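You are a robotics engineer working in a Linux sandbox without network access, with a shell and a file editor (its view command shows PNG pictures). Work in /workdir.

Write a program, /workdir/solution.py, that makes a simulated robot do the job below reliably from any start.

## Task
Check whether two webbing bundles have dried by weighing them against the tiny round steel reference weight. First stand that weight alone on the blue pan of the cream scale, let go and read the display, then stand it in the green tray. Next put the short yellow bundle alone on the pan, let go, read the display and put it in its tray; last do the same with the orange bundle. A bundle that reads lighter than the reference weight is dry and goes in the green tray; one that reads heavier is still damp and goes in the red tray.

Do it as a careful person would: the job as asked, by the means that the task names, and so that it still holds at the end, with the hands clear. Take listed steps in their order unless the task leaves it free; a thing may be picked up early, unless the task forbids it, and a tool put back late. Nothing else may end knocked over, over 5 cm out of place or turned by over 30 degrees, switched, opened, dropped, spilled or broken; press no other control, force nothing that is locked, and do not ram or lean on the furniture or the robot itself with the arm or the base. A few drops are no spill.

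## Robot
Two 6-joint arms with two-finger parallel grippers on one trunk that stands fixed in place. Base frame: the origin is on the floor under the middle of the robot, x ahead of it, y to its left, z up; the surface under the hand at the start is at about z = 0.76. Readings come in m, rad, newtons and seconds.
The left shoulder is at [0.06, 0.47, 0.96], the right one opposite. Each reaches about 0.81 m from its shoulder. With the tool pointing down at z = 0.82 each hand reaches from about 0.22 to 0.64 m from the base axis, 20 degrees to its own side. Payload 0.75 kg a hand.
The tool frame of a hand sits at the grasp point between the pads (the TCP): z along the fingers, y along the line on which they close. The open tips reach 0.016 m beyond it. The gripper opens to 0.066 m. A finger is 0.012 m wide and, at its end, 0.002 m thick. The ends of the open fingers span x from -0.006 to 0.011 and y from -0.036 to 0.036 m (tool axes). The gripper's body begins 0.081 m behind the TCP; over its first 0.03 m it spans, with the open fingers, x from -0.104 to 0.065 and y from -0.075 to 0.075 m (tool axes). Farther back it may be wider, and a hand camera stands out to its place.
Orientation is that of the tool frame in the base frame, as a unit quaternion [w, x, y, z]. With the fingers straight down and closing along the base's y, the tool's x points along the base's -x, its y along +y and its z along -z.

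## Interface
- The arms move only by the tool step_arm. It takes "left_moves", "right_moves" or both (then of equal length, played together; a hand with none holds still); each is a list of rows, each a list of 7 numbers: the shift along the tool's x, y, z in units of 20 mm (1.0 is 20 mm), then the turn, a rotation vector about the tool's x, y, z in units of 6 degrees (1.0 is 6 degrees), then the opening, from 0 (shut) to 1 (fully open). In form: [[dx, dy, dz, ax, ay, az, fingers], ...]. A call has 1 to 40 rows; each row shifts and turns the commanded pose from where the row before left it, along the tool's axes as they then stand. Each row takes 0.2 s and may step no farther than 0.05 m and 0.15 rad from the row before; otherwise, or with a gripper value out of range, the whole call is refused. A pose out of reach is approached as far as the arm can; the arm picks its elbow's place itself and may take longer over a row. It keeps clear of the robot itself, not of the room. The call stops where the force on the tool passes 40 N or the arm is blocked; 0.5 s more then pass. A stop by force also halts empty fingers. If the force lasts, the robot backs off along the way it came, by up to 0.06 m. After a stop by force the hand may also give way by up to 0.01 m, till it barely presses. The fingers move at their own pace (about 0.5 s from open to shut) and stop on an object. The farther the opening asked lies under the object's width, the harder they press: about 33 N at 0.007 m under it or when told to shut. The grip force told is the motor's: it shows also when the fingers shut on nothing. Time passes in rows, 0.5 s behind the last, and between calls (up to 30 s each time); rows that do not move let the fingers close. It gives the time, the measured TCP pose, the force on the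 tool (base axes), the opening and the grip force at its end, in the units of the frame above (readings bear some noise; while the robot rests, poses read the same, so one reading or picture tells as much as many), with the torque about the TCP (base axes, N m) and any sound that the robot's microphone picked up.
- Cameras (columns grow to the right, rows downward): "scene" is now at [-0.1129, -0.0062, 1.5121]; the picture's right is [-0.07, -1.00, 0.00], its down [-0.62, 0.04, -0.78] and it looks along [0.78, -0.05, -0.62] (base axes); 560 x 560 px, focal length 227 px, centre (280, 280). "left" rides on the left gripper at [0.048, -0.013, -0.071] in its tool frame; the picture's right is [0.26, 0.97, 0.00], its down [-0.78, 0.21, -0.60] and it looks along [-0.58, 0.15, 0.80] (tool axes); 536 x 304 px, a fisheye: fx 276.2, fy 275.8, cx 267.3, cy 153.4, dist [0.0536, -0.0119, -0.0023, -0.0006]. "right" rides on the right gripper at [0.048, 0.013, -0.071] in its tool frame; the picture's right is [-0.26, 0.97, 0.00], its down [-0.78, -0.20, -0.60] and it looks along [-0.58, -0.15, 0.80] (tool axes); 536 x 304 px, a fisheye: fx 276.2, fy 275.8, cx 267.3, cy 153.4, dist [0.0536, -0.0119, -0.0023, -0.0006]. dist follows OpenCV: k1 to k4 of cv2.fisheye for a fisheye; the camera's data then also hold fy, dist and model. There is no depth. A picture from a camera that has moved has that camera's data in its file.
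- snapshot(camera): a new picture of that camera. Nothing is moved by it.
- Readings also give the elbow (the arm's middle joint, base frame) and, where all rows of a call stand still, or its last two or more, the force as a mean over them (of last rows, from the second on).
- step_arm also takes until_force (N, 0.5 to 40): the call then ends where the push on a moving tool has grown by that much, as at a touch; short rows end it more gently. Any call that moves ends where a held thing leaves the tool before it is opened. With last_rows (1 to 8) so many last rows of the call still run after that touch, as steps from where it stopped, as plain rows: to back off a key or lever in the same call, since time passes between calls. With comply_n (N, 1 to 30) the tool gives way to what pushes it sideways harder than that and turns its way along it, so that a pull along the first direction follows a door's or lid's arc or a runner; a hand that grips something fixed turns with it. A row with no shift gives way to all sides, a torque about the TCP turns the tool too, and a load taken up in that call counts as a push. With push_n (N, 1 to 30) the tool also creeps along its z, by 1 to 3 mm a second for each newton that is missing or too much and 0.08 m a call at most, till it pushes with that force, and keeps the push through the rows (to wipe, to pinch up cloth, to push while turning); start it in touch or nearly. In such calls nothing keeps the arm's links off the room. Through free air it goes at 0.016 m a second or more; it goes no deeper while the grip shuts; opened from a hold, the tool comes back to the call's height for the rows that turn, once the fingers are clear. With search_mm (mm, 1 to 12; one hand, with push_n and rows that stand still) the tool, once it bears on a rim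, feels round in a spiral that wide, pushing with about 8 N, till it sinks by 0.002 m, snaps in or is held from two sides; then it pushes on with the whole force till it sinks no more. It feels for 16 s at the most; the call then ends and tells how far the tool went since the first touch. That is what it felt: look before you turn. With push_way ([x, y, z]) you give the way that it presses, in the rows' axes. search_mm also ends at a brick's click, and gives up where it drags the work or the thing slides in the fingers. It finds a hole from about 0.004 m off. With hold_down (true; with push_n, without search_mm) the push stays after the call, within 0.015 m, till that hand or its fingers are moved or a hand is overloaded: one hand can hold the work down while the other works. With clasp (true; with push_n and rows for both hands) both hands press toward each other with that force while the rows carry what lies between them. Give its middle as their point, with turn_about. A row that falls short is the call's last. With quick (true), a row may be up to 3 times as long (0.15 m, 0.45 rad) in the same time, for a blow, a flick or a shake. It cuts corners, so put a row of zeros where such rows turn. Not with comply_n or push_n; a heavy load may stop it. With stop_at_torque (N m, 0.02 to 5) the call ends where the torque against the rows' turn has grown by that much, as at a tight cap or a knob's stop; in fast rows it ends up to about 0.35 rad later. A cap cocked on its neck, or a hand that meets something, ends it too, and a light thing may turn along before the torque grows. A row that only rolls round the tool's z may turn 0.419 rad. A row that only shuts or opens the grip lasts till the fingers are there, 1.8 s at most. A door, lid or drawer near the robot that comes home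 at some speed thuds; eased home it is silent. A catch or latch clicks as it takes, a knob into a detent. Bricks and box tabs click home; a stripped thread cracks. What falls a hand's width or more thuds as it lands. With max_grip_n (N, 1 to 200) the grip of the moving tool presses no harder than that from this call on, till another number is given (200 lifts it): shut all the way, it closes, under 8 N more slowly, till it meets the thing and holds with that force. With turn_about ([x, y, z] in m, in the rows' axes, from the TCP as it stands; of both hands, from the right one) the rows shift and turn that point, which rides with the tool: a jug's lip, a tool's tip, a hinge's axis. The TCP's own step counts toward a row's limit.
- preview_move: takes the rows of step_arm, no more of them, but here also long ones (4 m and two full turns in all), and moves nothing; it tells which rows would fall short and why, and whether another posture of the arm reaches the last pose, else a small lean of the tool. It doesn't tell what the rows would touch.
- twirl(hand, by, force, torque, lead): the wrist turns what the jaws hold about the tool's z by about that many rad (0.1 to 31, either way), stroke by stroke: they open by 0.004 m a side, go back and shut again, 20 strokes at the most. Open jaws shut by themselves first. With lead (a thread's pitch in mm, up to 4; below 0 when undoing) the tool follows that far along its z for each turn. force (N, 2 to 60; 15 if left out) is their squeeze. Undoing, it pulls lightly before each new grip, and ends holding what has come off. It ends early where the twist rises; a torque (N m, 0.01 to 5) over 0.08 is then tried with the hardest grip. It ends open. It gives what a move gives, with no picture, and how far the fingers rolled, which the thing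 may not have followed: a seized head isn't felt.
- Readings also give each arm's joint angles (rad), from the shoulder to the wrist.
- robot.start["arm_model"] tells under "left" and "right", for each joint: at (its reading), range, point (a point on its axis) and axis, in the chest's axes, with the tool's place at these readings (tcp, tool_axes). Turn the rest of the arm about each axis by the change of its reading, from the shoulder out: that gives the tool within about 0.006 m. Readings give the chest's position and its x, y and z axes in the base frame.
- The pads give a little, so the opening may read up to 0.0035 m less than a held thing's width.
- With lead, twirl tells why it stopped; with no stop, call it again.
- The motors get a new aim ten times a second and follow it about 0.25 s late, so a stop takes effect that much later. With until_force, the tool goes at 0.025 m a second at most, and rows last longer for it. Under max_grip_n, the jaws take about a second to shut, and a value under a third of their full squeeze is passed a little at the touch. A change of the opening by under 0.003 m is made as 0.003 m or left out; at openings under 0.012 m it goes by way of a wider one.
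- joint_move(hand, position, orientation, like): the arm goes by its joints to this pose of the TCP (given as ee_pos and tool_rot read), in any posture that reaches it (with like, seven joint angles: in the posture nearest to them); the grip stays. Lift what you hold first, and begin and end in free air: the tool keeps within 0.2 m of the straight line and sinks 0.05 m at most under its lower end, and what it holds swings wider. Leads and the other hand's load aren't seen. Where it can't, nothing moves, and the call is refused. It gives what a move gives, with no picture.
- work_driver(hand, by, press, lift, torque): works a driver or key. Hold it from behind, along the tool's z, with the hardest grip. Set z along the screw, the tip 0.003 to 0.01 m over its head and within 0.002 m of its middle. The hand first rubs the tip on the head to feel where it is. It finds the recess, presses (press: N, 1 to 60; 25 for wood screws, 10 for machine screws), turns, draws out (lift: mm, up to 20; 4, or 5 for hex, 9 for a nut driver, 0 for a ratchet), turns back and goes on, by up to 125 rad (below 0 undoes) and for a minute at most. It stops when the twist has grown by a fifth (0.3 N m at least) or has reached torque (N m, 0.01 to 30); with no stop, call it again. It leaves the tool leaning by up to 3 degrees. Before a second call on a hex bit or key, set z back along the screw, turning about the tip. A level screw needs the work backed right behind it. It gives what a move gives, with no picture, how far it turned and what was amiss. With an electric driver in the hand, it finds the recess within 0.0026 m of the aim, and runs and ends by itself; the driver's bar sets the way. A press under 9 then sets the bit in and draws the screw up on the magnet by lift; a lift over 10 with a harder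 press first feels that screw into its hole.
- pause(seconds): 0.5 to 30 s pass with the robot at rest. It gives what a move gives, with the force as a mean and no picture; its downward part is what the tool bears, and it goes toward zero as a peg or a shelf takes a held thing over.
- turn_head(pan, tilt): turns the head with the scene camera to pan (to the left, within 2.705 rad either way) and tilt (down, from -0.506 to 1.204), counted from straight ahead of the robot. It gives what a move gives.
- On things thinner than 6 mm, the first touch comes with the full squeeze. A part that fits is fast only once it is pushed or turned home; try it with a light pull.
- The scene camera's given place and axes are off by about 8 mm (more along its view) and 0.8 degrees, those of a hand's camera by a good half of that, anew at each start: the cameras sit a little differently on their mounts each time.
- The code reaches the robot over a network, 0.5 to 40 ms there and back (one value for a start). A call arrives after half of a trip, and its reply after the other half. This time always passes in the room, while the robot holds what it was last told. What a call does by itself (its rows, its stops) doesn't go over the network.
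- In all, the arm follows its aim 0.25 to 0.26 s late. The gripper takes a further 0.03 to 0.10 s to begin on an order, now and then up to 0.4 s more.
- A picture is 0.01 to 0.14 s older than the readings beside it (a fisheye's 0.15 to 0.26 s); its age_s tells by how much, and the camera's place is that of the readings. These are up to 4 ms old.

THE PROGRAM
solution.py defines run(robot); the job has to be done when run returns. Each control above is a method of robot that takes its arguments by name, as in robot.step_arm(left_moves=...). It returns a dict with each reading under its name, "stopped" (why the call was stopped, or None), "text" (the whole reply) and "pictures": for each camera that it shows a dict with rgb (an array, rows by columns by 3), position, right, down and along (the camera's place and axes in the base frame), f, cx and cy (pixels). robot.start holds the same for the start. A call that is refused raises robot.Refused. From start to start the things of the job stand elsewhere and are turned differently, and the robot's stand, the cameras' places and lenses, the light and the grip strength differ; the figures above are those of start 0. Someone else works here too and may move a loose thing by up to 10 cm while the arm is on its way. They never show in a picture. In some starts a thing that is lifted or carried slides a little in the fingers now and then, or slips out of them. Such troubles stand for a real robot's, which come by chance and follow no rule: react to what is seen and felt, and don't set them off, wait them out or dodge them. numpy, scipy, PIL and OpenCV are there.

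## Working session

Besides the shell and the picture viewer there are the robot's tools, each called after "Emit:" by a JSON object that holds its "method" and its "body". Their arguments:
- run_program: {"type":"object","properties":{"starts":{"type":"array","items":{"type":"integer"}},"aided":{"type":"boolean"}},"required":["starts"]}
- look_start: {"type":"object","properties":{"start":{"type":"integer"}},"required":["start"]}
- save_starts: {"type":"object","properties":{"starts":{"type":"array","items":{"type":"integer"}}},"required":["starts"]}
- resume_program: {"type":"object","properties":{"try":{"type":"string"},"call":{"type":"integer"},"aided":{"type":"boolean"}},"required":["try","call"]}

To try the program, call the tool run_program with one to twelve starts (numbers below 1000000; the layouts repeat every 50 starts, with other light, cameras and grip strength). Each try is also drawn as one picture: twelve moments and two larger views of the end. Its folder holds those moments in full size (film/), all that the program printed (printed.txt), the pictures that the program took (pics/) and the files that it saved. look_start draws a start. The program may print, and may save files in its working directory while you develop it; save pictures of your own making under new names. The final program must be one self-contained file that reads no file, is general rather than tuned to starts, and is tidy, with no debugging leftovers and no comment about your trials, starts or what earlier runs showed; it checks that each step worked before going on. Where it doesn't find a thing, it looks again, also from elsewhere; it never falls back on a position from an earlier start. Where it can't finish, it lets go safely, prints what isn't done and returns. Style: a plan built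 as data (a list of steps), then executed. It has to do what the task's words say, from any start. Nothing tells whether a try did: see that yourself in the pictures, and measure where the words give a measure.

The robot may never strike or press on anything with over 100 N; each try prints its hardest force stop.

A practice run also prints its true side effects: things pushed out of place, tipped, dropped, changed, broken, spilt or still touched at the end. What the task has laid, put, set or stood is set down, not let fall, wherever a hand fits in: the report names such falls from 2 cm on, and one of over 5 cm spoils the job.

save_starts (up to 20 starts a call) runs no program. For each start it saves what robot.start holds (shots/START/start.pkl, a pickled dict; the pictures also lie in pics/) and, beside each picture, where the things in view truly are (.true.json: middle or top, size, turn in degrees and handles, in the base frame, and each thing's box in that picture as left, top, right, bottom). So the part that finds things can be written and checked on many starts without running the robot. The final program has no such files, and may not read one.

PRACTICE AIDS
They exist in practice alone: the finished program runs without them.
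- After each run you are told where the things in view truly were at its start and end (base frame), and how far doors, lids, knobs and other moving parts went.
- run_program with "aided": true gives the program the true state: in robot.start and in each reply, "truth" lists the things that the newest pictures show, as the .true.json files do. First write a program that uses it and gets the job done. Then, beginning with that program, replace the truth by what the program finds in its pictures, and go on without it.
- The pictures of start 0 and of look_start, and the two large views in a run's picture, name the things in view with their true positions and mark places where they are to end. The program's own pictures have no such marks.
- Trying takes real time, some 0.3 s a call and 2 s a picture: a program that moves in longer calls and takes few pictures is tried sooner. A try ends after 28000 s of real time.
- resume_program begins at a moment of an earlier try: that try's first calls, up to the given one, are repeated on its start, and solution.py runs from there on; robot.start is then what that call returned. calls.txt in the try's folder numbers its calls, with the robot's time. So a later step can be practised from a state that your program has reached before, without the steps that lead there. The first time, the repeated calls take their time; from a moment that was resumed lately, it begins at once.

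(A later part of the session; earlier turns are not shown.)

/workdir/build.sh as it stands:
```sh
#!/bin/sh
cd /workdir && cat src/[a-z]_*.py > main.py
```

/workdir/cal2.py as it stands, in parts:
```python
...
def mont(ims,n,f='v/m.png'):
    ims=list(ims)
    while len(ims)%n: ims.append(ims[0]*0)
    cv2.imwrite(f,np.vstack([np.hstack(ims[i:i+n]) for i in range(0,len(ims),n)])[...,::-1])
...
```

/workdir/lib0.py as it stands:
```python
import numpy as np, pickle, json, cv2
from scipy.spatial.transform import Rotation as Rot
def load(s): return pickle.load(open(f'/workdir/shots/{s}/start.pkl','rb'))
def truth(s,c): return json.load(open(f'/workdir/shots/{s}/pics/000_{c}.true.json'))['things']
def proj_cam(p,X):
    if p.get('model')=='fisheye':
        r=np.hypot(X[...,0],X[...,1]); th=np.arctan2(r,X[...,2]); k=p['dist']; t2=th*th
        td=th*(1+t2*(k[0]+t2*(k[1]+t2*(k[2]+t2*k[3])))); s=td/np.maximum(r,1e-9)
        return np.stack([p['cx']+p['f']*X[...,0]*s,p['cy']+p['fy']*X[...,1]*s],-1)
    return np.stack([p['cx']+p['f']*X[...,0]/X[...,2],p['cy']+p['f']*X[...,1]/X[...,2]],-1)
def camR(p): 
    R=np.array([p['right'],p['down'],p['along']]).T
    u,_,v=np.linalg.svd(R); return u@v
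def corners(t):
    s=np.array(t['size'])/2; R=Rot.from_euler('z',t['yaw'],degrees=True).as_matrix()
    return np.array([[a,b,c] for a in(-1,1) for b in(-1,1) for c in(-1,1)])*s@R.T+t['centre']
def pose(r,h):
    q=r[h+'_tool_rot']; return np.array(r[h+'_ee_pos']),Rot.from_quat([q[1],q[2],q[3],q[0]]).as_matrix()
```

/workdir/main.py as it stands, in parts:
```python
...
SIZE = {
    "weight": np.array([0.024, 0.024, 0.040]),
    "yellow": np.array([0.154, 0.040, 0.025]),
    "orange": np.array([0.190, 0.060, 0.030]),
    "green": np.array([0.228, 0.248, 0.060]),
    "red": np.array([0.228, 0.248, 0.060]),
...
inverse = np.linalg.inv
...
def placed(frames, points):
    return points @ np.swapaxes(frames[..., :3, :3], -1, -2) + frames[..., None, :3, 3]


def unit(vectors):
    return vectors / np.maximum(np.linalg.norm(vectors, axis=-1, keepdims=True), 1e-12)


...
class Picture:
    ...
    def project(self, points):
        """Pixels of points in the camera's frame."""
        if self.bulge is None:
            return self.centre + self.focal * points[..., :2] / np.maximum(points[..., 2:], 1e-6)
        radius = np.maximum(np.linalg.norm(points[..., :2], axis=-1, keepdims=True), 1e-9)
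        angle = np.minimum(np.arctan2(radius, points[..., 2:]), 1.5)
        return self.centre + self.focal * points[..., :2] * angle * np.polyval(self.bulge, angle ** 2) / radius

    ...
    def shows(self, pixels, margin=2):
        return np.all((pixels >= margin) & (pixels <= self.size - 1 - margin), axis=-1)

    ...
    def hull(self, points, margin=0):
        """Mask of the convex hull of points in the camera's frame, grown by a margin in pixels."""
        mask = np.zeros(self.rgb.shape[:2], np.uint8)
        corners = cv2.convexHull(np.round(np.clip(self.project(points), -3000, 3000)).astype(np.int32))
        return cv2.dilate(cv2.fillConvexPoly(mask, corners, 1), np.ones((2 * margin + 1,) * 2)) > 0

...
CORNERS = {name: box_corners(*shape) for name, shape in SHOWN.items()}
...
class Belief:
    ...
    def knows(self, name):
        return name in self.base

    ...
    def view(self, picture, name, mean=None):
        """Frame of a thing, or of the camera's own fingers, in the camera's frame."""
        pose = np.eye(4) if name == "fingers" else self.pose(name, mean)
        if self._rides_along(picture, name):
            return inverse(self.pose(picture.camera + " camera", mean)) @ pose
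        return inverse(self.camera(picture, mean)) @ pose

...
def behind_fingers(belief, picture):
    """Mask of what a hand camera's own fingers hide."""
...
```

View /workdir/start0/pics/000_scene.png

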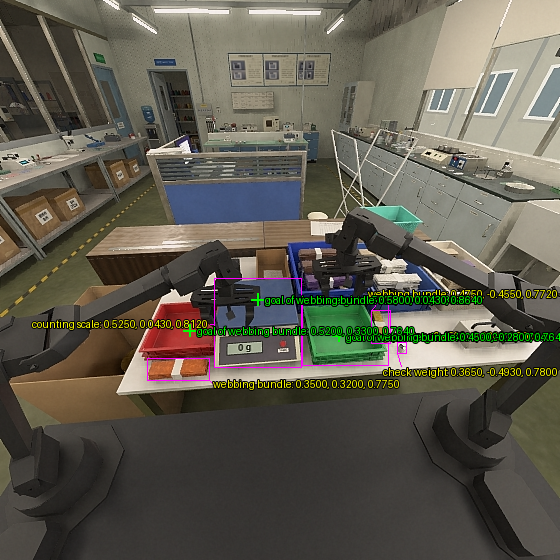

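```bash
cd /workdir && ls; ls runs; ls runs/009_start9; cat show.py; cat wt.py; cat t_plan.py; cat cal3.py; cat runs/009_start9/printed.txt | head -120
```

```text
__pycache__
an1.py
an2.py
build.sh
cal1.py
cal2.py
cal3.py
col.py
col2.py
col3.py
dev.py
dev_solution.py
devlog.py
e1.py
e2.py
e3.py
e4.py
e5.py
ed1.py
fing.py
fr.py
lib0.py
m1.py
m2.py
m3.py
m4.py
m5.py
m6.py
main.py
meas.py
mont.py
pics
pnp0.py
runs
shots
show.py
solution.py
src
start0
t_plan.py
t_spots.py
t_wide.py
tab.py
v
v_spots.py
vis0.py
wc.py
wprof.py
ws.py
wt.py
002_start1
005_start0
006_start1
007_start2
007_start3
008_start0
009_start14
009_start20
009_start27
009_start4
009_start46
009_start9
010_start9
arm.pkl
calls.txt
film
film.png
log.pkl
pics
printed.txt
solution.py
# show.py RUN i j k ... : montage of logged looks with the belief drawn in
from cal2 import *
import sys,glob
run=sorted(glob.glob(f'runs/*{sys.argv[1]}'))[-1]; L=pickle.load(open(run+'/log.pkl','rb')); ims=[]
ids=[]
for a in sys.argv[2:]: ids+=list(range(int(a.split('-')[0]),int(a.split('-')[-1])+1))
z=2 if len(ids)<=4 else 1
for i in ids:
    e=L[i]; p=e['p']; b=e['b'] or (L[i+1]['b0'] if i+1<len(L) else e['b0'])
    names=[n for n in SIZE if b.knows(n) and (b.holder[n] in(None,p.camera))]
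    im=draw(b,p,names,z=2)
    if z==1: im=cv2.resize(im,None,fx=.6,fy=.6,interpolation=cv2.INTER_AREA)
    if p.camera=='scene': H,W=(608,1072) if z==2 else (365,643); im=cv2.resize(im[im.shape[0]//5:im.shape[0]//5+im.shape[1]*H//W],(W,H))
    cv2.putText(im,f"{i} {e['name']} {e['ok']}",(4,20),0,.7,(255,0,0),2); ims.append(im)
mont(ims,2 if z==2 else 3)
from cal2 import *
import glob,sys
from devlog import true_of
ims=[]
for run in sys.argv[1:]:
  L=pickle.load(open(sorted(glob.glob(f'runs/*{run}'))[-1]+'/log.pkl','rb')); k=0
  for i,e in enumerate(L):
    t=true_of(e['truth'],'weight')
    if e['p'].camera=='scene' or not t or t['tilt']<30: continue
    b=e['b'] or e['b0']; p=e['p']; C=placed(inverse(b.camera(p)),np.array([t['centre']])); c=p.project(C)[0]; d=np.linalg.norm(C); r=int(.05*276/d)
    if not p.shows(c,15) or d>.33 or behind_fingers(b,p)[int(c[1]),int(c[0])]: continue
    z=130/r; k+=1
    if k>14: break
    M=np.array([[z,0,130-z*c[0]],[0,z,130-z*c[1]]]); im=cv2.warpAffine(p.rgb,M,(260,260),flags=cv2.INTER_CUBIC)
    cv2.putText(im,f"{i} {d:.2f}",(4,20),0,.7,(255,0,0),2); ims.append(im); tt=t
  print(tt)
mont(ims,7)
from main import *
import main,json,time,sys
from dev import find
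np.set_printoptions(suppress=True,precision=3,linewidth=200)
def world(s):
    T=sum([json.load(open(f'shots/{s}/pics/000_{c}.true.json'))['things'] for c in ('scene','left','right')],[]); b=Belief()
    for n,tn in (('green','green pass tray'),('red','red reject tray')):
        t=find(T,tn)['top']; b.reset(n,shift(t[0],t[1],.76),[3e-4]*6)
    t=find(T,'counting scale pan')['top']; b.reset('scale',shift(t[0]-.055,t[1],.76),[3e-4]*6); dy=t[1]-.043
    for n,L in (('yellow',.154),('orange',.19)):
        t=find(T,'webbing bundle',L); b.reset(n,shift(*t['centre'][:2],.76)@turn('z',np.radians(t['yaw'])),[3e-4]*5+[.006])
    t=find(T,'check weight'); b.reset('weight',shift(*t['centre'][:2],.76),[3e-4]*6)
    return b,[(shift(.658,-.45+dy,.76),np.array([.2,.6,.12])),(shift(.5,-.28+dy-.66,.76),np.array([.52,.4,.12]))]
def descr(T):
    z=T[:3,2]; x=-T[:3,0]; h=np.arctan2(x[1],x[0]); l=(turn('z',-h)@T)[:3,2]
    return '%s hd%4.0f tilt%3.0f roll%3.0f'%(T[:3,3],np.degrees(h),np.degrees(np.arctan2(l[0],-l[2])),np.degrees(np.arcsin(T[2,1])))
def step(b,cr,n,pl,taker=None):
    t=time.time(); L=Landing(b,cr,n,pl,taker); g=best_grip(b,cr,n,L)
    if not g: print('  ',n,pl,'NONE',round(time.time()-t,1)); return False
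    P=b.pose(n)@g.tool; c,sp=L.best(g.hand,g.tool,g.opening); Q=b.pose(pl)@sp@g.tool
    gp=Room(b,cr,without=(n,'table')+('scale',)*int(b.covers('scale',P[:3,3]))).gap(placed(P,hand_points(g.opening)))
    print('  ',n[:3],pl[:3],g.hand[0],descr(P),'op%.0f gap%.0f clr%3.0f off%3.0f q3 %.2f'%(g.opening*1e3,g.gap*1e3,gp*1e3,g.tool[0,3]*1e3,joints_for(g.hand,P)[2]),'->',descr(Q),'c%.1f clr%.0f q3 %.2f'%(c,1e3*L.room.gap(placed(Q,hand_points(g.opening))),joints_for(g.hand,Q)[2]),'%.1fs'%(time.time()-t))
    b.reset(n,b.pose(pl)@sp,[3e-4]*6); return True
if __name__=='__main__':
  for s in map(int,sys.argv[1:]):
    b,cr=world(s); print(s)
    for n,pl in [('weight','scale'),('weight','green'),('yellow','scale'),('yellow','green'),('orange','scale'),('orange','red')]: step(b,cr,n,pl)
from cal2 import *
from scipy.optimize import least_squares
from scipy.sparse import lil_matrix
def rim_of(b,p,n,m=14):
    hidden=behind_fingers(b,p)
    count,labels,stats,_=cv2.connectedComponentsWithStats(p.coloured(n)*~hidden)
    near=p.hull(placed(b.view(p,n),box_edges(*bounds(SIZE[n]))),m)
    patch=np.isin(labels,[k for k in range(1,count) if stats[k,4]>60 and near[labels==k].mean()>.6])
    if not patch.any(): return None
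    r=rim_rays(p,patch,hidden,2.5)
    return r if len(r)>25 else None
obs=[]
for run in ['007_start2','007_start3','006_start1']:
    D=pickle.load(open(f'runs/{run}/log.pkl','rb')); b0=base(D)
    for e in D['log']:
        if e['kind']=='snap' and e['cam']!='scene' and (e['tag'] in('tray','o0','o1') or e['tag'] in('w0','w1','w2') and run!='007_start2'):
            p=mkpic(e); tray='green' if p.camera=='right' else 'red'; b=see_box(b0,p,tray)
            if b is None: continue
            o=dict(p=p,cam=b.camera(p),b=b,rims={})
            for n in (tray,'yellow' if tray=='green' else 'orange'):
                r=rim_of(b,p,n)
                if r is not None: o['rims'][n]=r
            if e['tag'][0]=='w':
                bw=b0.copy(); r=see_weight(bw,p)
                if r: o['w']=r
            obs.append(o)
print(len(obs),[list(o['rims'])+['w']*('w' in o) for o in obs])
sh0=np.array([.151,.032,.023,0,.188,.051,.027,0,.236,.256,.06,0,.236,.256,.06,0, 0,0,0,0])
def corners(n,s):
    k=['yellow','orange','green','red'].index(n)
    return box_corners(*s[4*k:4*k+4])+(np.r_[s[16+2*k:18+2*k],0] if k<2 else 0)
def res1(o,x,s):
    C=inverse(o['cam']@nudge(x)); out=[x/[.02,.02,.02,.1,.1,.1]]
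    for n,r in o['rims'].items(): out.append(outside_box(r,C@o['b'].pose(n),corners(n,s))*276+.3)
    if 'w' in o:
        if 'wf' not in o: V=o['w'].view(o['p'],'weight'); o['wf']=Outline.of_weight(inverse(V)[:3,3]).misfit(o['p'],V,2)
        out.append(o['wf'](C@o['b'].pose('weight')))
    return np.concatenate(out)
n=len(obs); x=np.r_[sh0,np.zeros(6*n)]; K=len(sh0)
res=lambda x: np.concatenate([res1(o,x[K+6*i:K+6+6*i],x[:K]) for i,o in enumerate(obs)]+[(x[[10,14]]-.06)/.00001])
L=[len(res1(o,np.zeros(6),sh0)) for o in obs]; S=lil_matrix((sum(L)+2,len(x))); S[:,:K]=1; a=0
for i,l in enumerate(L): S[a:a+l,K+6*i:K+6+6*i]=1; a+=l
from scipy.optimize._numdiff import approx_derivative
for sc in [4,2,2,1,1,1]+[.7]*14:
    r=res(x); J=approx_derivative(res,x,method='2-point',abs_step=1e-6,sparsity=S.tocsr()).toarray(); w=1/(1+(r/sc)**2)
    x=x-np.linalg.solve(J.T@(w[:,None]*J)+1e1*np.eye(len(x)),J.T@(w*r))
print(x[:K].reshape(-1,4)*1000,np.median(np.abs(r)))
ims=[]
for nme in ['green','red','yellow','orange']: CORNERS[nme]=corners(nme,x[:K])
for i,o in enumerate(obs):
    b=o['b']; p=o['p']; b.mean[b.SLOT[p.camera]]=joints_for(p.camera,o['cam']@nudge(x[K+6*i:K+6+6*i])@inverse(b.pose(p.camera+' camera')))-p.joints
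    print(p.camera[0],np.round(p.joints,1),np.round(b.joint_errors(p.camera)*1000))
    if 'w' in o or i%9==3: ims.append(draw(b,p,list(o['rims'])+['weight']))
mont(ims[-6:],2)
pickle.dump([(o['b'],o['p']) for o in obs],open('v/obs.pkl','wb'))
ims=[]
for i in [1,7,19,31,37,48]:
    o=obs[i]; p=o['p']; C=inverse(o['cam']@nudge(x[K+6*i:K+6+6*i])); im=cv2.resize(p.rgb,None,fx=2,fy=2)
    for nme,r in o['rims'].items():
        e=outside_box(r,C@o['b'].pose(nme),corners(nme,x[:K]))*276+.3
        for (u,v),k in zip(p.project(r),e):
            col=(255,255,255) if abs(k)<.7 else (255,0,255) if k>2 else (255,160,255) if k>0 else (0,0,0) if k<-2 else (0,255,255)
            cv2.circle(im,(int(2*u+1),int(2*v+1)),3,col,-1)
    ims.append(im)
mont(ims,2)
 #6 l trav [0.412 0.348 0.948] h-15 t10 r0 err [-1.0 0.6 2.4] rot [0.1 -0.3 -0.1] F[-1.5 0.1 -0.4] op66.0
 #8 l trav [0.27 0.42 1.08] h-0 t0 r0 err [-0.6 0.1 3.0] rot [0.1 -1.3 0.1] F[3.0 0.5 -0.3] op66.0
 #9 r trav [ 0.336 -0.314  0.946] h30 t10 r0 err [0.6 -1.9 5.9] rot [-0.1 -0.7 0.2] F[-1.8 -1.5 1.2] op66.0
 survey {'yellow': '[510.2 -521.9]', 'orange': '[312.5 389.8]', 'green': '[448.2 -278.7]', 'red': '[521.2 331.7]', 'scale': '[522.8 43.7]'} [('[240.0 -1130.3]', '[760.0 -730.3]'), ('[563.1 -773.4]', '[758.6 -144.2]')]
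 #11 r trav [ 0.27 -0.42  1.08] h-0 t0 r0 err [-1.2 1.1 1.8] rot [-0.1 -0.8 -0.2] F[-3.3 -0.1 -7.7] op66.0
 #15 r trav [ 0.293 -0.463  0.952] h-0 t0 r0 err [1.7 1.6 4.5] rot [-0.1 -0.7 -0.0] F[7.6 1.6 3.8] op66.0
 #16   look4 weight ok change [394.3 -498.7 761.8] [-0.5 -0.5 0.1] true-err [-6.1 3.2 -0.0] z0.780 [(0.004, 0.49), (2.5, 0.875)] 0.4s
 #17 r trav [ 0.357 -0.492  0.86 ] h-0 t10 r0 err [1.6 0.2 5.8] rot [-0.2 -0.9 -0.2] F[3.7 1.6 3.0] op66.0
 #18   look5 weight ok change [1.5 -4.9 -0.3] [-0.0 -0.4 -0.0] true-err [-6.9 2.1 -0.1] z0.780 [(0.02, 0.57), (6.2, 0.775)] 0.1s
 #20   look6 weight ok change [0.5 -0.1 -0.2] [-0.0 -0.3 0.1] true-err [-7.3 1.8 -0.1] z0.780 [(0.02, 0.58), (5.7, 0.775)] 0.1s
 grip weight right [ 0.389 -0.498  0.785] h60 t20 r-0 op56 gap16 off-0
 #21 r trav [ 0.377 -0.529  0.86 ] h75 t10 r0 err [0.8 0.5 0.3] rot [0.3 0.2 0.0] F[-2.3 1.5 -2.6] op66.0
 #22   look7 weight ok change [2.0 -1.7 2.6] [0.2 0.2 0.2] true-err [-5.2 0.7 -0.2] z0.780 [(0.02, 0.59), (9.0, 0.8)] 0.2s
 #24   look8 weight ok change [0.0 0.2 -0.3] [-0.0 -0.0 -0.0] true-err [-5.1 0.6 -0.3] z0.780 [(0.02, 0.56), (3.9, 0.9)] 0.2s
 grip weight right [ 0.392 -0.499  0.785] h60 t20 r-0 op56 gap16 off-0
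 #25 r trav [ 0.379 -0.521  0.871] h60 t20 r-0 err [1.8 -0.7 3.7] rot [0.7 0.3 -0.5] F[1.1 0.8 -0.9] op66.0
 #27   look9 weight ok change [1.1 1.0 -1.1] [0.3 0.1 -0.5] true-err [-4.3 0.2 -0.3] z0.780 [(0.02, 0.57), (5.0, 0.825)] 0.1s
 #28 r move [ 0.392 -0.499  0.841] h60 t20 r-0 err [0.4 1.0 -0.8] rot [0.3 -0.1 -0.4] F[3.7 -3.3 6.9] op55.9
 #29   look10 weight ok change [-0.1 0.4 -1.1] [0.0 0.0 0.1] true-err [-4.8 0.4 -0.3] z0.780 [(0.02, 0.56), (4.2, 0.825)] 0.1s
 #30 r move [ 0.392 -0.499  0.826] h60 t20 r-0 err [0.4 0.1 -0.3] rot [-0.0 -0.1 -0.3] F[3.8 -0.6 6.1] op55.9
 #31   look11 weight ok change [0.1 0.1 -0.2] [0.0 0.1 -0.1] true-err [-4.9 0.3 -0.3] z0.780 [(0.02, 0.61), (2.7, 0.975)] 0.1s
 #32 r move [ 0.392 -0.499  0.81 ] h60 t20 r-0 err [-1.5 0.6 -1.0] rot [-0.3 0.2 -0.1] F[-2.5 0.4 4.7] op55.9
 #33 r move [ 0.392 -0.499  0.785] h60 t20 r-0 err [0.1 0.7 0.6] rot [0.1 -0.0 -0.1] F[5.1 -0.8 6.1] op55.9
 #35 r move [ 0.392 -0.499  0.816] h60 t20 r0 err [2.6 -1.0 3.7] rot [0.7 0.2 -0.2] F[-2.1 1.6 -12.4] op22.9
 #36   look12 weight ok change [-0.0 -0.8 0.4] [0.2 -1.3 -0.0] true-err [-4.7 -0.6 0.8] z0.813 [(0.02, 0.58), (3.1, 0.775)] 0.1s
 #37 r trav [ 0.503 -0.053  0.924] h59 t19 r1 err [-0.0 -2.1 -1.5] rot [0.1 0.5 0.0] F[-14.6 -13.0 -5.6] op22.9
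 #38   look13 weight ok change [-1.5 1.0 -1.0] [1.7 1.8 -0.0] true-err [-8.6 -0.9 0.6] z0.916 [(0.02, 0.47), (3.8, 0.9)] 0.1s
 #39 r move [ 0.503 -0.053  0.91 ] h60 t19 r-1 err [0.1 0.1 -4.8] rot [-0.2 0.5 0.1] F[6.4 3.9 5.8] op22.9
 #45 let go [ 0.505 -0.052  0.892] h60 t19 r-1 thing [ 0.504 -0.053  0.865] tilt 0.3
 #47 r move [ 0.505 -0.052  0.943] h60 t19 r-1 err [0.2 -1.3 -9.7] rot [-0.1 1.1 0.2] F[-3.2 -3.0 -10.4] op55.9
 #48   look14 weight ok change [0.3 0.2 0.4] [0.4 0.2 0.8] true-err [-7.6 0.1 -0.0] z0.884 [(0.02, 0.6), (3.9, 0.925)] 0.1s
weight: set down, scale
 #49 r trav [0.346 0.043 0.93 ] h60 t20 r0 err [1.2 0.6 -0.8] rot [-0.1 0.2 -0.2] F[3.9 5.0 6.7] op55.9
 #52   look15 scale ok change [-0.8 -1.4 -8.1] [-0.3 0.4 -0.5]   0.7s
 #54   look16 scale ok change [0.5 0.7 -0.5] [0.2 -0.1 0.0]   0.7s
weight: reads 100 g
 grip weight right [ 0.503 -0.054  0.889] h44 t20 r0 op56 gap16 off-0
 #55 r trav [ 0.467 -0.084  0.957] h45 t20 r0 err [-0.7 3.0 -5.2] rot [-0.1 0.2 -0.1] F[7.3 7.3 -1.3] op65.8
 #56   look17 weight ok change [1.1 0.1 5.9] [-0.3 0.3 -0.3] true-err [-6.5 0.5 0.1] z0.884 [(0.02, 0.55), (6.4, 0.925)] 0.2s
 #58   look18 weight ok change [-0.4 -0.2 0.4] [-0.0 0.0 -0.0] true-err [-6.6 0.6 0.1] z0.884 [(0.02, 0.54), (3.8, 0.95)] 0.2s
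 grip weight right [ 0.505 -0.053  0.89 ] h44 t20 r0 op56 gap16 off-0
 #59 r trav [ 0.487 -0.07   0.976] h44 t20 r0 err [-1.7 -0.8 5.0] rot [-0.2 -0.3 -0.2] F[-17.6 -15.9 -6.7] op65.8
 #61   look19 weight ok change [-0.3 0.2 1.1] [0.0 0.0 -0.0] true-err [-6.6 0.6 0.1] z0.884 [(0.02, 0.51), (2.1, 0.9)] 0.1s
 #62 r move [ 0.505 -0.053  0.946] h44 t20 r0 err [0.0 -0.1 2.2] rot [-0.1 -0.3 -0.2] F[-22.4 -19.5 -6.0] op55.9
 #63   look20 weight ok change [0.2 0.5 -0.0] [0.0 -0.0 0.0] true-err [-6.4 0.7 0.1] z0.884 [(0.02, 0.48), (2.5, 0.925)] 0.1s
 #64 r move [ 0.505 -0.053  0.931] h44 t20 r0 err [-0.9 -1.2 -1.5] rot [0.3 0.1 0.0] F[6.9 4.4 6.9] op55.9
 #65   look21 weight ok change [-0.3 -0.3 -0.5] [-0.1 0.0 0.0] true-err [-6.4 0.7 0.1] z0.884 [(0.02, 0.54), (2.6, 0.925)] 0.1s
 #66 r move [ 0.505 -0.053  0.915] h44 t20 r0 err [-0.2 -0.7 -1.1] rot [0.3 0.1 0.0] F[4.9 4.9 7.1] op55.9
 #67 r move [ 0.505 -0.053  0.89 ] h44 t20 r0 err [-0.9 -0.8 -1.5] rot [0.1 0.2 -0.2] F[5.3 6.7 5.8] op55.9
 #69 r move [ 0.504 -0.054  0.918] h45 t20 r-0 err [-0.4 -0.5 -5.9] rot [-0.1 0.7 0.0] F[-2.9 -2.1 -10.5] op22.9
 #70   look22 weight ok change [-2.0 -0.2 0.6] [0.9 1.0 -0.0] true-err [-8.5 -0.3 0.8] z0.908 [(0.02, 0.56), (4.6, 0.825)] 0.1s
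 #71 r trav [ 0.458 -0.206  0.877] h90 t20 r-1 err [-0.0 1.0 -2.4] rot [-0.0 0.0 -0.2] F[5.1 3.2 6.1] op22.9
 #72   look23 weight ok change [0.2 0.1 -3.0] [0.3 -0.2 0.0] true-err [-6.5 0.6 0.6] z0.869 [(0.02, 0.51), (5.0, 0.875)] 0.1s
 #73 r move [ 0.457 -0.206  0.81 ] h90 t19 r-1 err [0.2 -0.9 1.5] rot [0.1 0.2 0.1] F[4.3 2.1 5.3] op22.9
 #81 let go [ 0.458 -0.205  0.791] h90 t20 r-2 thing [ 0.458 -0.204  0.765] tilt 0.4
 #83 r move [ 0.459 -0.205  0.841] h90 t20 r-2 err [2.2 -0.1 5.9] rot [0.8 0.0 0.1] F[-3.3 -1.0 -9.7] op55.9
 #84   look24 weight ok change [1.7 -0.1 0.9] [-0.1 -0.2 -0.4] true-err [-6.3 0.9 0.1] z0.784 [(0.02, 0.65), (3.5, 0.95)] 0.1s
weight: set down, green
 grip yellow right [ 0.495 -0.465  0.789] h88 t-19 r-14 op66 gap11 off26
 #85 r trav [ 0.443 -0.526  0.9  ] h45 t0 r0 err [1.0 2.8 2.1] rot [0.4 -0.7 -0.6] F[6.3 0.1 -2.5] op55.9
 #87   look25 yellow ok change [-1.7 -3.7 1.1] [-0.4 1.0 -0.8] true-err [-11.6 -0.2 0.9] z0.772 -1.6  0.1s
 #89   look26 yellow ok change [-0.2 0.4 0.6] [0.0 0.2 -0.1] true-err [-12.0 -0.2 0.9] z0.772 -1.7  0.1s
 grip yellow right [ 0.494 -0.466  0.79 ] h88 t-19 r-14 op66 gap11 off26
 #90 r trav [ 0.494 -0.491  0.862] h88 t-19 r-14 err [-1.4 0.2 1.3] rot [-0.2 -0.1 0.1] F[1.9 -0.1 6.6] op66.0
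 #91   look27 yellow ok change [-6.6 2.1 0.2] [1.2 1.0 0.1] true-err [-11.9 0.4 1.0] z0.772 -1.7  0.1s
 #92 r move [ 0.495 -0.466  0.832] h88 t-19 r-14 err [-1.1 0.4 -0.2] rot [-0.2 -0.4 0.0] F[-14.8 -2.1 4.1] op66.0
 #93   look28 yellow ok change [-2.1 1.2 4.1] [0.3 0.7 0.5] true-err [-11.5 0.4 1.0] z0.772 -1.7  0.0s
 #94 r move [ 0.495 -0.466  0.817] h88 t-19 r-13 err [-0.9 -0.2 -0.3] rot [-0.3 0.1 -0.1] F[-0.3 -0.7 6.4] op66.0
 #95   look29 yellow ok change [-2.0 1.7 1.9] [0.2 0.3 -0.1] true-err [-11.2 0.4 1.0] z0.772 -1.7  0.0s
 #96 r move [ 0.495 -0.466  0.801] h88 t-19 r-13 err [0.9 0.5 1.4] rot [0.3 -0.3 -0.0] F[5.2 1.8 5.4] op66.0
 #97 r move [ 0.495 -0.466  0.79 ] h88 t-19 r-13 err [0.7 0.1 0.5] rot [0.3 0.2 0.1] F[4.7 0.3 5.8] op66.0
setback: the fingers did not close on yellow
 #100 r move [ 0.492 -0.465  0.868] h89 t-19 r-13 err [0.3 0.5 3.3] rot [0.3 0.1 0.4] F[-2.6 -1.5 -10.1] op65.8
 grip yellow right [ 0.495 -0.466  0.79 ] h88 t-19 r-13 op66 gap11 off26
 #102 r trav [ 0.444 -0.526  0.9  ] h45 t0 r0 err [0.6 1.4 2.4] rot [0.4 -0.1 -0.3] F[-3.0 0.6 -2.9] op65.8
 #103   look30 yellow ok change [3.2 -52.7 -0.3] [-1.9 -0.3 -6.7] true-err [-13.5 0.7 0.5] z0.772 -2.5  0.1s
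 #105   look31 yellow ok change [0.0 0.2 -0.1] [-0.0 -0.0 0.1] true-err [-13.7 0.6 0.6] z0.772 -2.4  0.1s
 grip yellow right [ 0.533 -0.527  0.79 ] h91 t10 r-18 op53 gap4 off-39
 #106 r trav [ 0.533 -0.552  0.864] h91 t10 r-18 err [6.1 1.3 17.1] rot [2.4 -0.1 -1.0] F[-2.6 -1.3 22.3] op65.4
 #108   look32 yellow ok change [-8.0 -5.9 4.7] [-1.1 0.1 0.6] true-err [-12.1 0.8 0.6] z0.772 -1.8  0.1s
 #109 r move [ 0.535 -0.527  0.834] h91 t9 r-18 err [0.7 0.5 0.2] rot [0.0 -0.1 -0.1] F[5.2 -2.3 6.7] op52.4
 #110   look33 yellow ok change [-2.5 0.9 0.6] [0.1 0.5 0.2] true-err [-11.9 0.9 0.6] z0.772 -1.7  0.0s
 #111 r move [ 0.535 -0.527  0.819] h91 t9 r-18 err [-0.0 0.6 -0.1] rot [0.4 -0.3 0.2] F[4.6 -0.2 5.3] op52.4
 #112   look34 yellow ok change [0.1 1.4 0.6] [0.2 0.2 -0.0] true-err [-11.8 1.1 0.6] z0.772 -1.8  0.0s
 #113 r move [ 0.535 -0.526  0.803] h91 t9 r-18 err [-1.5 -0.7 -1.6] rot [-0.4 0.1 -0.4] F[-2.2 -0.4 4.5] op52.4
 #114 r move [ 0.535 -0.526  0.79 ] h91 t9 r-18 err [-1.1 -0.6 -0.8] rot [-0.5 0.2 -0.1] F[-2.7 -0.7 5.9] op52.4
setback: the fingers did not close on yellow
 #117 r move [ 0.535 -0.527  0.868] h91 t9 r-18 err [-0.6 -0.6 2.1] rot [-0.0 0.3 -0.2] F[-3.3 1.0 -10.4] op52.8
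 grip yellow right [ 0.535 -0.526  0.79 ] h91 t9 r-18 op53 gap4 off-39
 #119 r trav [ 0.476 -0.57   0.87 ] h60 t20 r0 err [0.2 0.4 1.4] rot [-0.1 0.1 -0.2] F[4.6 -1.9 7.7] op52.8
 #121   look35 yellow ok change [3.9 -6.6 2.4] [-0.0 0.2 0.3] true-err [-16.5 -0.8 0.7] z0.772 -3.2  0.1s
 #123   look36 yellow ok change [-0.3 -0.4 0.1] [-0.1 0.0 0.1] true-err [-16.2 -1.1 0.7] z0.772 -3.1  0.1s
setback: no hand can take yellow from where it lies
 #124 r move [ 0.472 -0.576  0.92 ] h60 t20 r0 err [-1.2 -1.2 3.1] rot [0.7 0.4 -0.1] F[-3.1 0.6 -9.1] op65.8
 #126 r trav [ 0.27 -0.42  1.08] h-0 t0 r0 err [-1.2 -1.3 3.9] rot [-0.2 -1.3 -0.1] F[8.3 -0.3 6.7] op65.8
 #130 r trav [ 0.466 -0.497  0.943] h-0 t0 r0 err [-2.4 1.7 4.1] rot [-0.1 -0.5 -0.1] F[-14.5 0.8 -3.8] op65.8
 #131   look38 yellow ok change [531.9 -474.8 767.8] [1.2 1.2 90.7] true-err [-14.0 14.3 0.5] z0.772 -2.0  0.1s
 #132 r trav [ 0.461 -0.459  0.887] h-0 t10 r0 err [2.0 -1.5 4.3] rot [0.3 -0.4 0.1] F[6.6 -1.0 3.0] op65.8
 #133   look39 yellow ok change [-2.6 4.4 -5.5] [0.9 -0.4 -0.2] true-err [-13.0 14.0 0.5] z0.772 -2.0  0.1s
 #135   look40 yellow ok change [0.1 -0.4 -0.3] [0.0 -0.0 -0.0] true-err [-13.1 14.0 0.5] z0.772 -2.1  0.1s
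setback: no hand can take yellow from where it lies
 #136 r move [ 0.466 -0.457  0.925] h0 t11 r-1 err [0.1 -0.4 4.4] rot [0.1 -0.6 0.1] F[-1.7 0.2 -10.2] op65.8
 #138 r trav [ 0.27 -0.42  1.08] h-0 t0 r0 err [-1.1 -0.6 4.2] rot [-0.5 -1.5 0.2] F[3.2 -1.4 1.1] op65.8
 #142 r trav [ 0.466 -0.496  0.943] h-0 t0 r0 err [-1.2 -0.1 6.2] rot [0.2 -0.6 -0.1] F[-12.2 1.7 -3.8] op65.8
 #143   look42 yellow ok change [551.1 -474.8 767.7] [-0.9 -0.6 90.4] true-err [-14.3 14.4 0.5] z0.772 -2.1  0.1s
 #144 r trav [ 0.461 -0.458  0.887] h-0 t10 r0 err [1.5 -1.9 3.8] rot [0.1 -0.6 0.0] F[5.9 -0.4 2.2] op65.8
 #145   look43 yellow ok change [-1.3 4.5 -6.1] [1.0 -0.3 -0.4] true-err [-13.6 13.6 0.5] z0.772 -2.1  0.1s
 #147   look44 yellow ok change [0.0 -0.5 -0.5] [0.0 -0.0 -0.1] true-err [-13.6 13.5 0.5] z0.772 -2.2  0.1s
setback: no hand can take yellow from where it lies
 #148 r move [ 0.465 -0.46   0.925] h0 t12 r-0 err [-0.7 -0.4 4.9] rot [0.1 -0.8 0.1] F[-1.2 0.4 -9.3] op65.8
 #150 r trav [ 0.27 -0.42  1.08] h-0 t0 r0 err [0.3 -1.6 3.3] rot [-0.2 -1.3 0.2] F[5.4 0.6 1.2] op65.8
 #154 r trav [ 0.466 -0.496  0.943] h-0 t0 r0 err [-1.3 1.0 2.2] rot [0.0 -0.3 -0.2] F[-5.2 1.2 -0.5] op65.8
 #155   look46 yellow ok change [551.2 -476.4 765.9] [-0.6 -0.3 90.2] true-err [-12.8 14.4 0.5] z0.772 -1.9  0.1s
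 #156 r trav [ 0.463 -0.458  0.887] h-0 t10 r0 err [1.6 -0.8 3.7] rot [0.2 -0.8 0.1] F[8.2 -1.0 3.5] op65.8
 #157   look47 yellow ok change [0.3 4.7 -5.6] [1.0 -0.3 -0.4] true-err [-11.9 13.7 0.5] z0.772 -1.7  0.1s
 #159   look48 yellow ok change [0.1 -0.6 -0.5] [0.1 -0.1 0.0] true-err [-11.4 13.8 0.5] z0.772 -1.7  0.1s
setback: no hand can take yellow from where it lies
 #160 r move [ 0.467 -0.46   0.925] h1 t12 r-0 err [-0.1 -0.2 4.4] rot [0.1 -0.6 0.2] F[-0.5 -1.0 -10.7] op65.8
 #162 r trav [ 0.27 -0.42  1.08] h-0 t0 r0 err [-0.7 -1.6 4.0] rot [-0.2 -1.5 0.2] F[0.7 -0.2 -1.2] op65.8
 #166 r trav [ 0.466 -0.496  0.943] h-0 t0 r0 err [-1.2 -0.8 3.9] rot [0.1 -0.5 -0.0] F[-9.7 1.2 -1.2] op65.8
```

```bash
cd /workdir && cat cal2.py | head -60; ./build.sh; python show.py 009_start9 25 27 28 29
```

```text
from main import *
import main
from lib0 import load,truth,pose
import pickle
from dev import find
np.set_printoptions(suppress=True,precision=4,linewidth=200)
def mkpic(e):
    if e['cam']=='scene': return Picture('scene',e['pic'])
    h=e['cam']; return Picture(h,e['pic'],joints_for(h,frame(*pose(e['r'],h))),e['r'][h+'_opening'])
def base(D):
    b=Belief(); st=D['start']; T=st['truth']
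    for h in HANDS: b.reset(h+' camera',inverse(frame(*pose(st,h)))@Picture(h,st['pictures'][h]).given_pose,[.004,.004,.005,.006,.006,.006])
    for n,tn in (('green','green pass tray'),('red','red reject tray')):
        t=find(T,tn)['top']; b.reset(n,shift(t[0],t[1],.76),[3e-4]*6)
    t=find(T,'counting scale pan')['top']; b.reset('scale',shift(t[0]-.055,t[1],.76),[3e-4]*6)
    for n,L in (('yellow',.154),('orange',.19)):
        t=find(T,'webbing bundle',L); b.reset(n,shift(*t['centre'][:2],.76)@turn('z',np.radians(t['yaw'])),[3e-4]*5+[.006])
    t=find(T,'check weight'); b.reset('weight',shift(*t['centre'][:2],.76),[3e-4]*6)
    for h in HANDS:
        for e in D['log']:
            if e['kind']=='snap' and e['cam']==h and e['h']==h and e['r'][h+'_opening']>.065:
                r=see_fingers(b,mkpic(e)); print(h,e['tag'],None if r is None else r.mean[r.SLOT[h+' camera']]*1000)
                if r: b=r; break
    return b
def draw(b,p,names,im=None,z=2):
    im=cv2.resize(p.rgb,None,fx=z,fy=z,interpolation=cv2.INTER_CUBIC)
    for n in names:
        if n!='fingers' and not b.knows(n): continue
        V=b.view(p,n)
        if n=='fingers': P=FINGERS.points
        elif n=='weight': P=WEIGHT_RIMS.moved(facing(V)).points
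        elif n=='scale': P=np.vstack([SCALE_TOP.points,SCALE_FRONT.points])
        else: C=CORNERS[n]; P=np.vstack([np.linspace(C[i],C[j],25) for i,j in BOX_EDGES])
        Q=placed(V,P)
        for u,v in p.project(Q[Q[:,2]>0.01]):
            if abs(u)<2000 and abs(v)<2000: cv2.circle(im,(int((u+.5)*z),int((v+.5)*z)),1,(255,0,255),-1)
    return im
def mont(ims,n,f='v/m.png'):
    ims=list(ims)
    while len(ims)%n: ims.append(ims[0]*0)
    cv2.imwrite(f,np.vstack([np.hstack(ims[i:i+n]) for i in range(0,len(ims),n)])[...,::-1])
if __name__=='__main__':
  import time
  D=pickle.load(open('runs/007_start3/log.pkl','rb')); b0=base(D); ims=[]
  for e in D['log']:
    if e['kind']=='snap' and e['tag'] in('w0','w1','w2','y0','y1','y2'):
        p=mkpic(e); b=b0; t=time.time()
        for n in ('green','yellow'):
            r=see_box(b,p,n); print(e['tag'],n,r is not None,end=' '); b=r or b
        print(time.time()-t)
        if e['tag'][0]=='w': r=see_weight(b,p); print(DEBUG); DEBUG.clear(); b=r or b
        ims.append(draw(b,p,['green','yellow','weight','fingers']))
  mont(ims,2)
```

View /workdir/v/m.png

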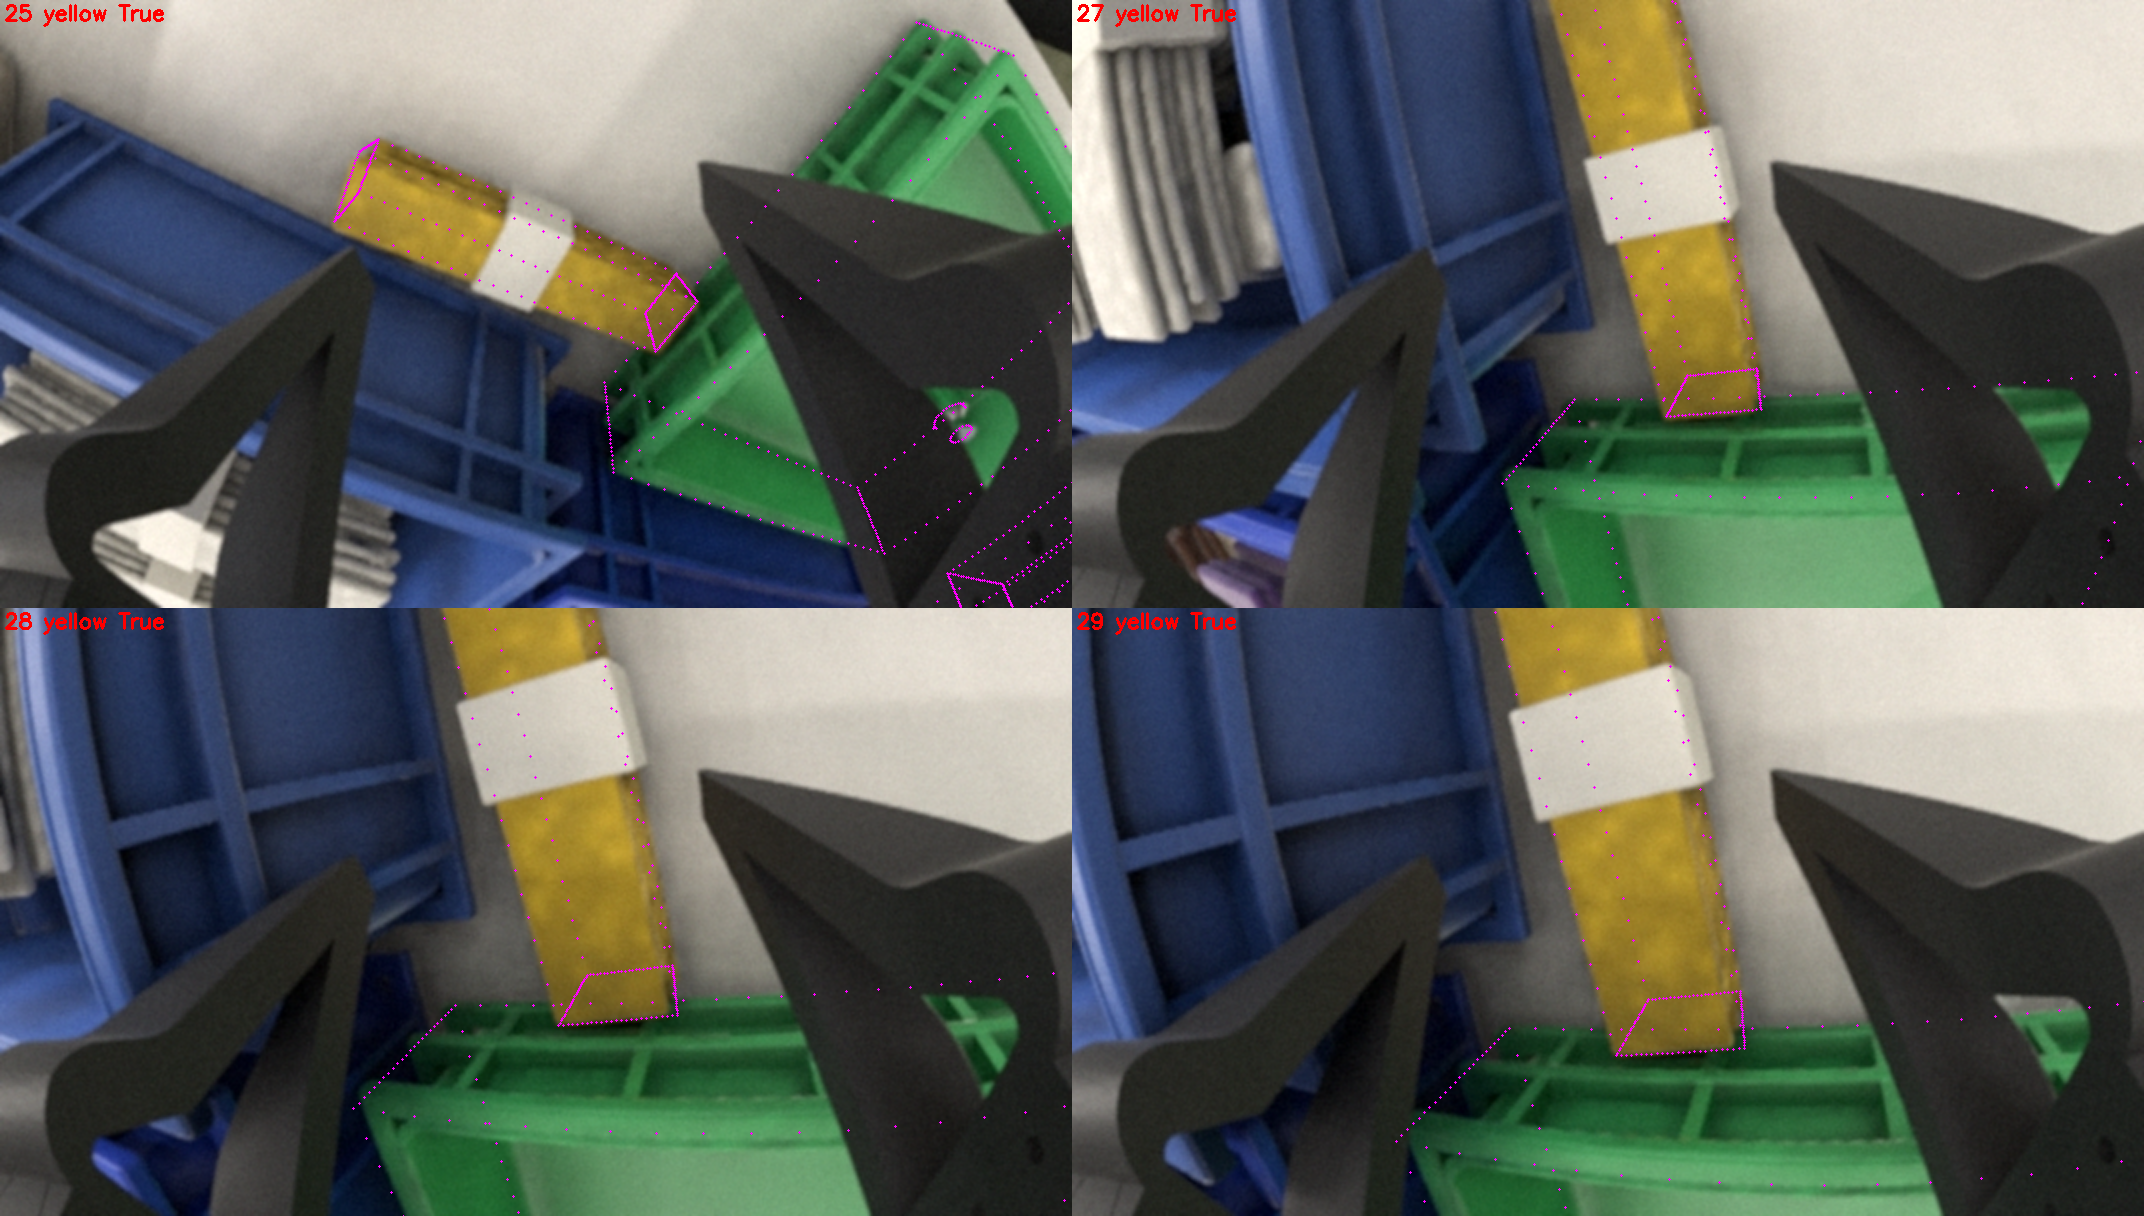

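```bash
cd /workdir && cat > bc.py <<'E'
# bc.py name RUN... : crops of a bundle in near looks
from cal2 import *
import glob,sys
from devlog import true_of
name=sys.argv[1]; ims=[]
for run in sys.argv[2:]:
  L=pickle.load(open(sorted(glob.glob(f'runs/*{run}'))[-1]+'/log.pkl','rb')); last=None
  for i,e in enumerate(L):
    p=e['p']; b=e['b']
    if p.camera=='scene' or b is None or not b.knows(name) or b.holder[name]: continue
    V=b.view(p,name); c=p.project(placed(V,CORNERS[name])); d=np.linalg.norm(V[:3,3]); C=inverse(V)[:3,3]
    if not p.shows(c,5).all() or d>.26: continue
    if last is not None and np.linalg.norm(C-last)<.04: continue
    h=behind_fingers(b,p)
    if (p.hull(placed(V,CORNERS[name]))&h).sum()>200: continue
    last=C; m=c.mean(0); ax=p.project(placed(V,np.array([[-.07,0,.01],[.07,0,.01]]))); a=ax[1]-ax[0]; z=560/np.linalg.norm(a)*.14/SIZE[name][0]; a=unit(a)
    R=z*np.array([a,[-a[1],a[0]]]); M=np.c_[R,[330,150]-R@m]; im=cv2.warpAffine(p.rgb,M,(660,300),flags=cv2.INTER_CUBIC)
    cv2.putText(im,f"{run[-3:]} {i} {np.round(C*1e3)}",(4,20),0,.6,(255,0,0),2); ims.append(im)
print(len(ims)); mont(ims[:15],3)
E
python bc.py yellow 008_start0 009_start4 009_start9 009_start46 009_start20
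```

```text
11
```

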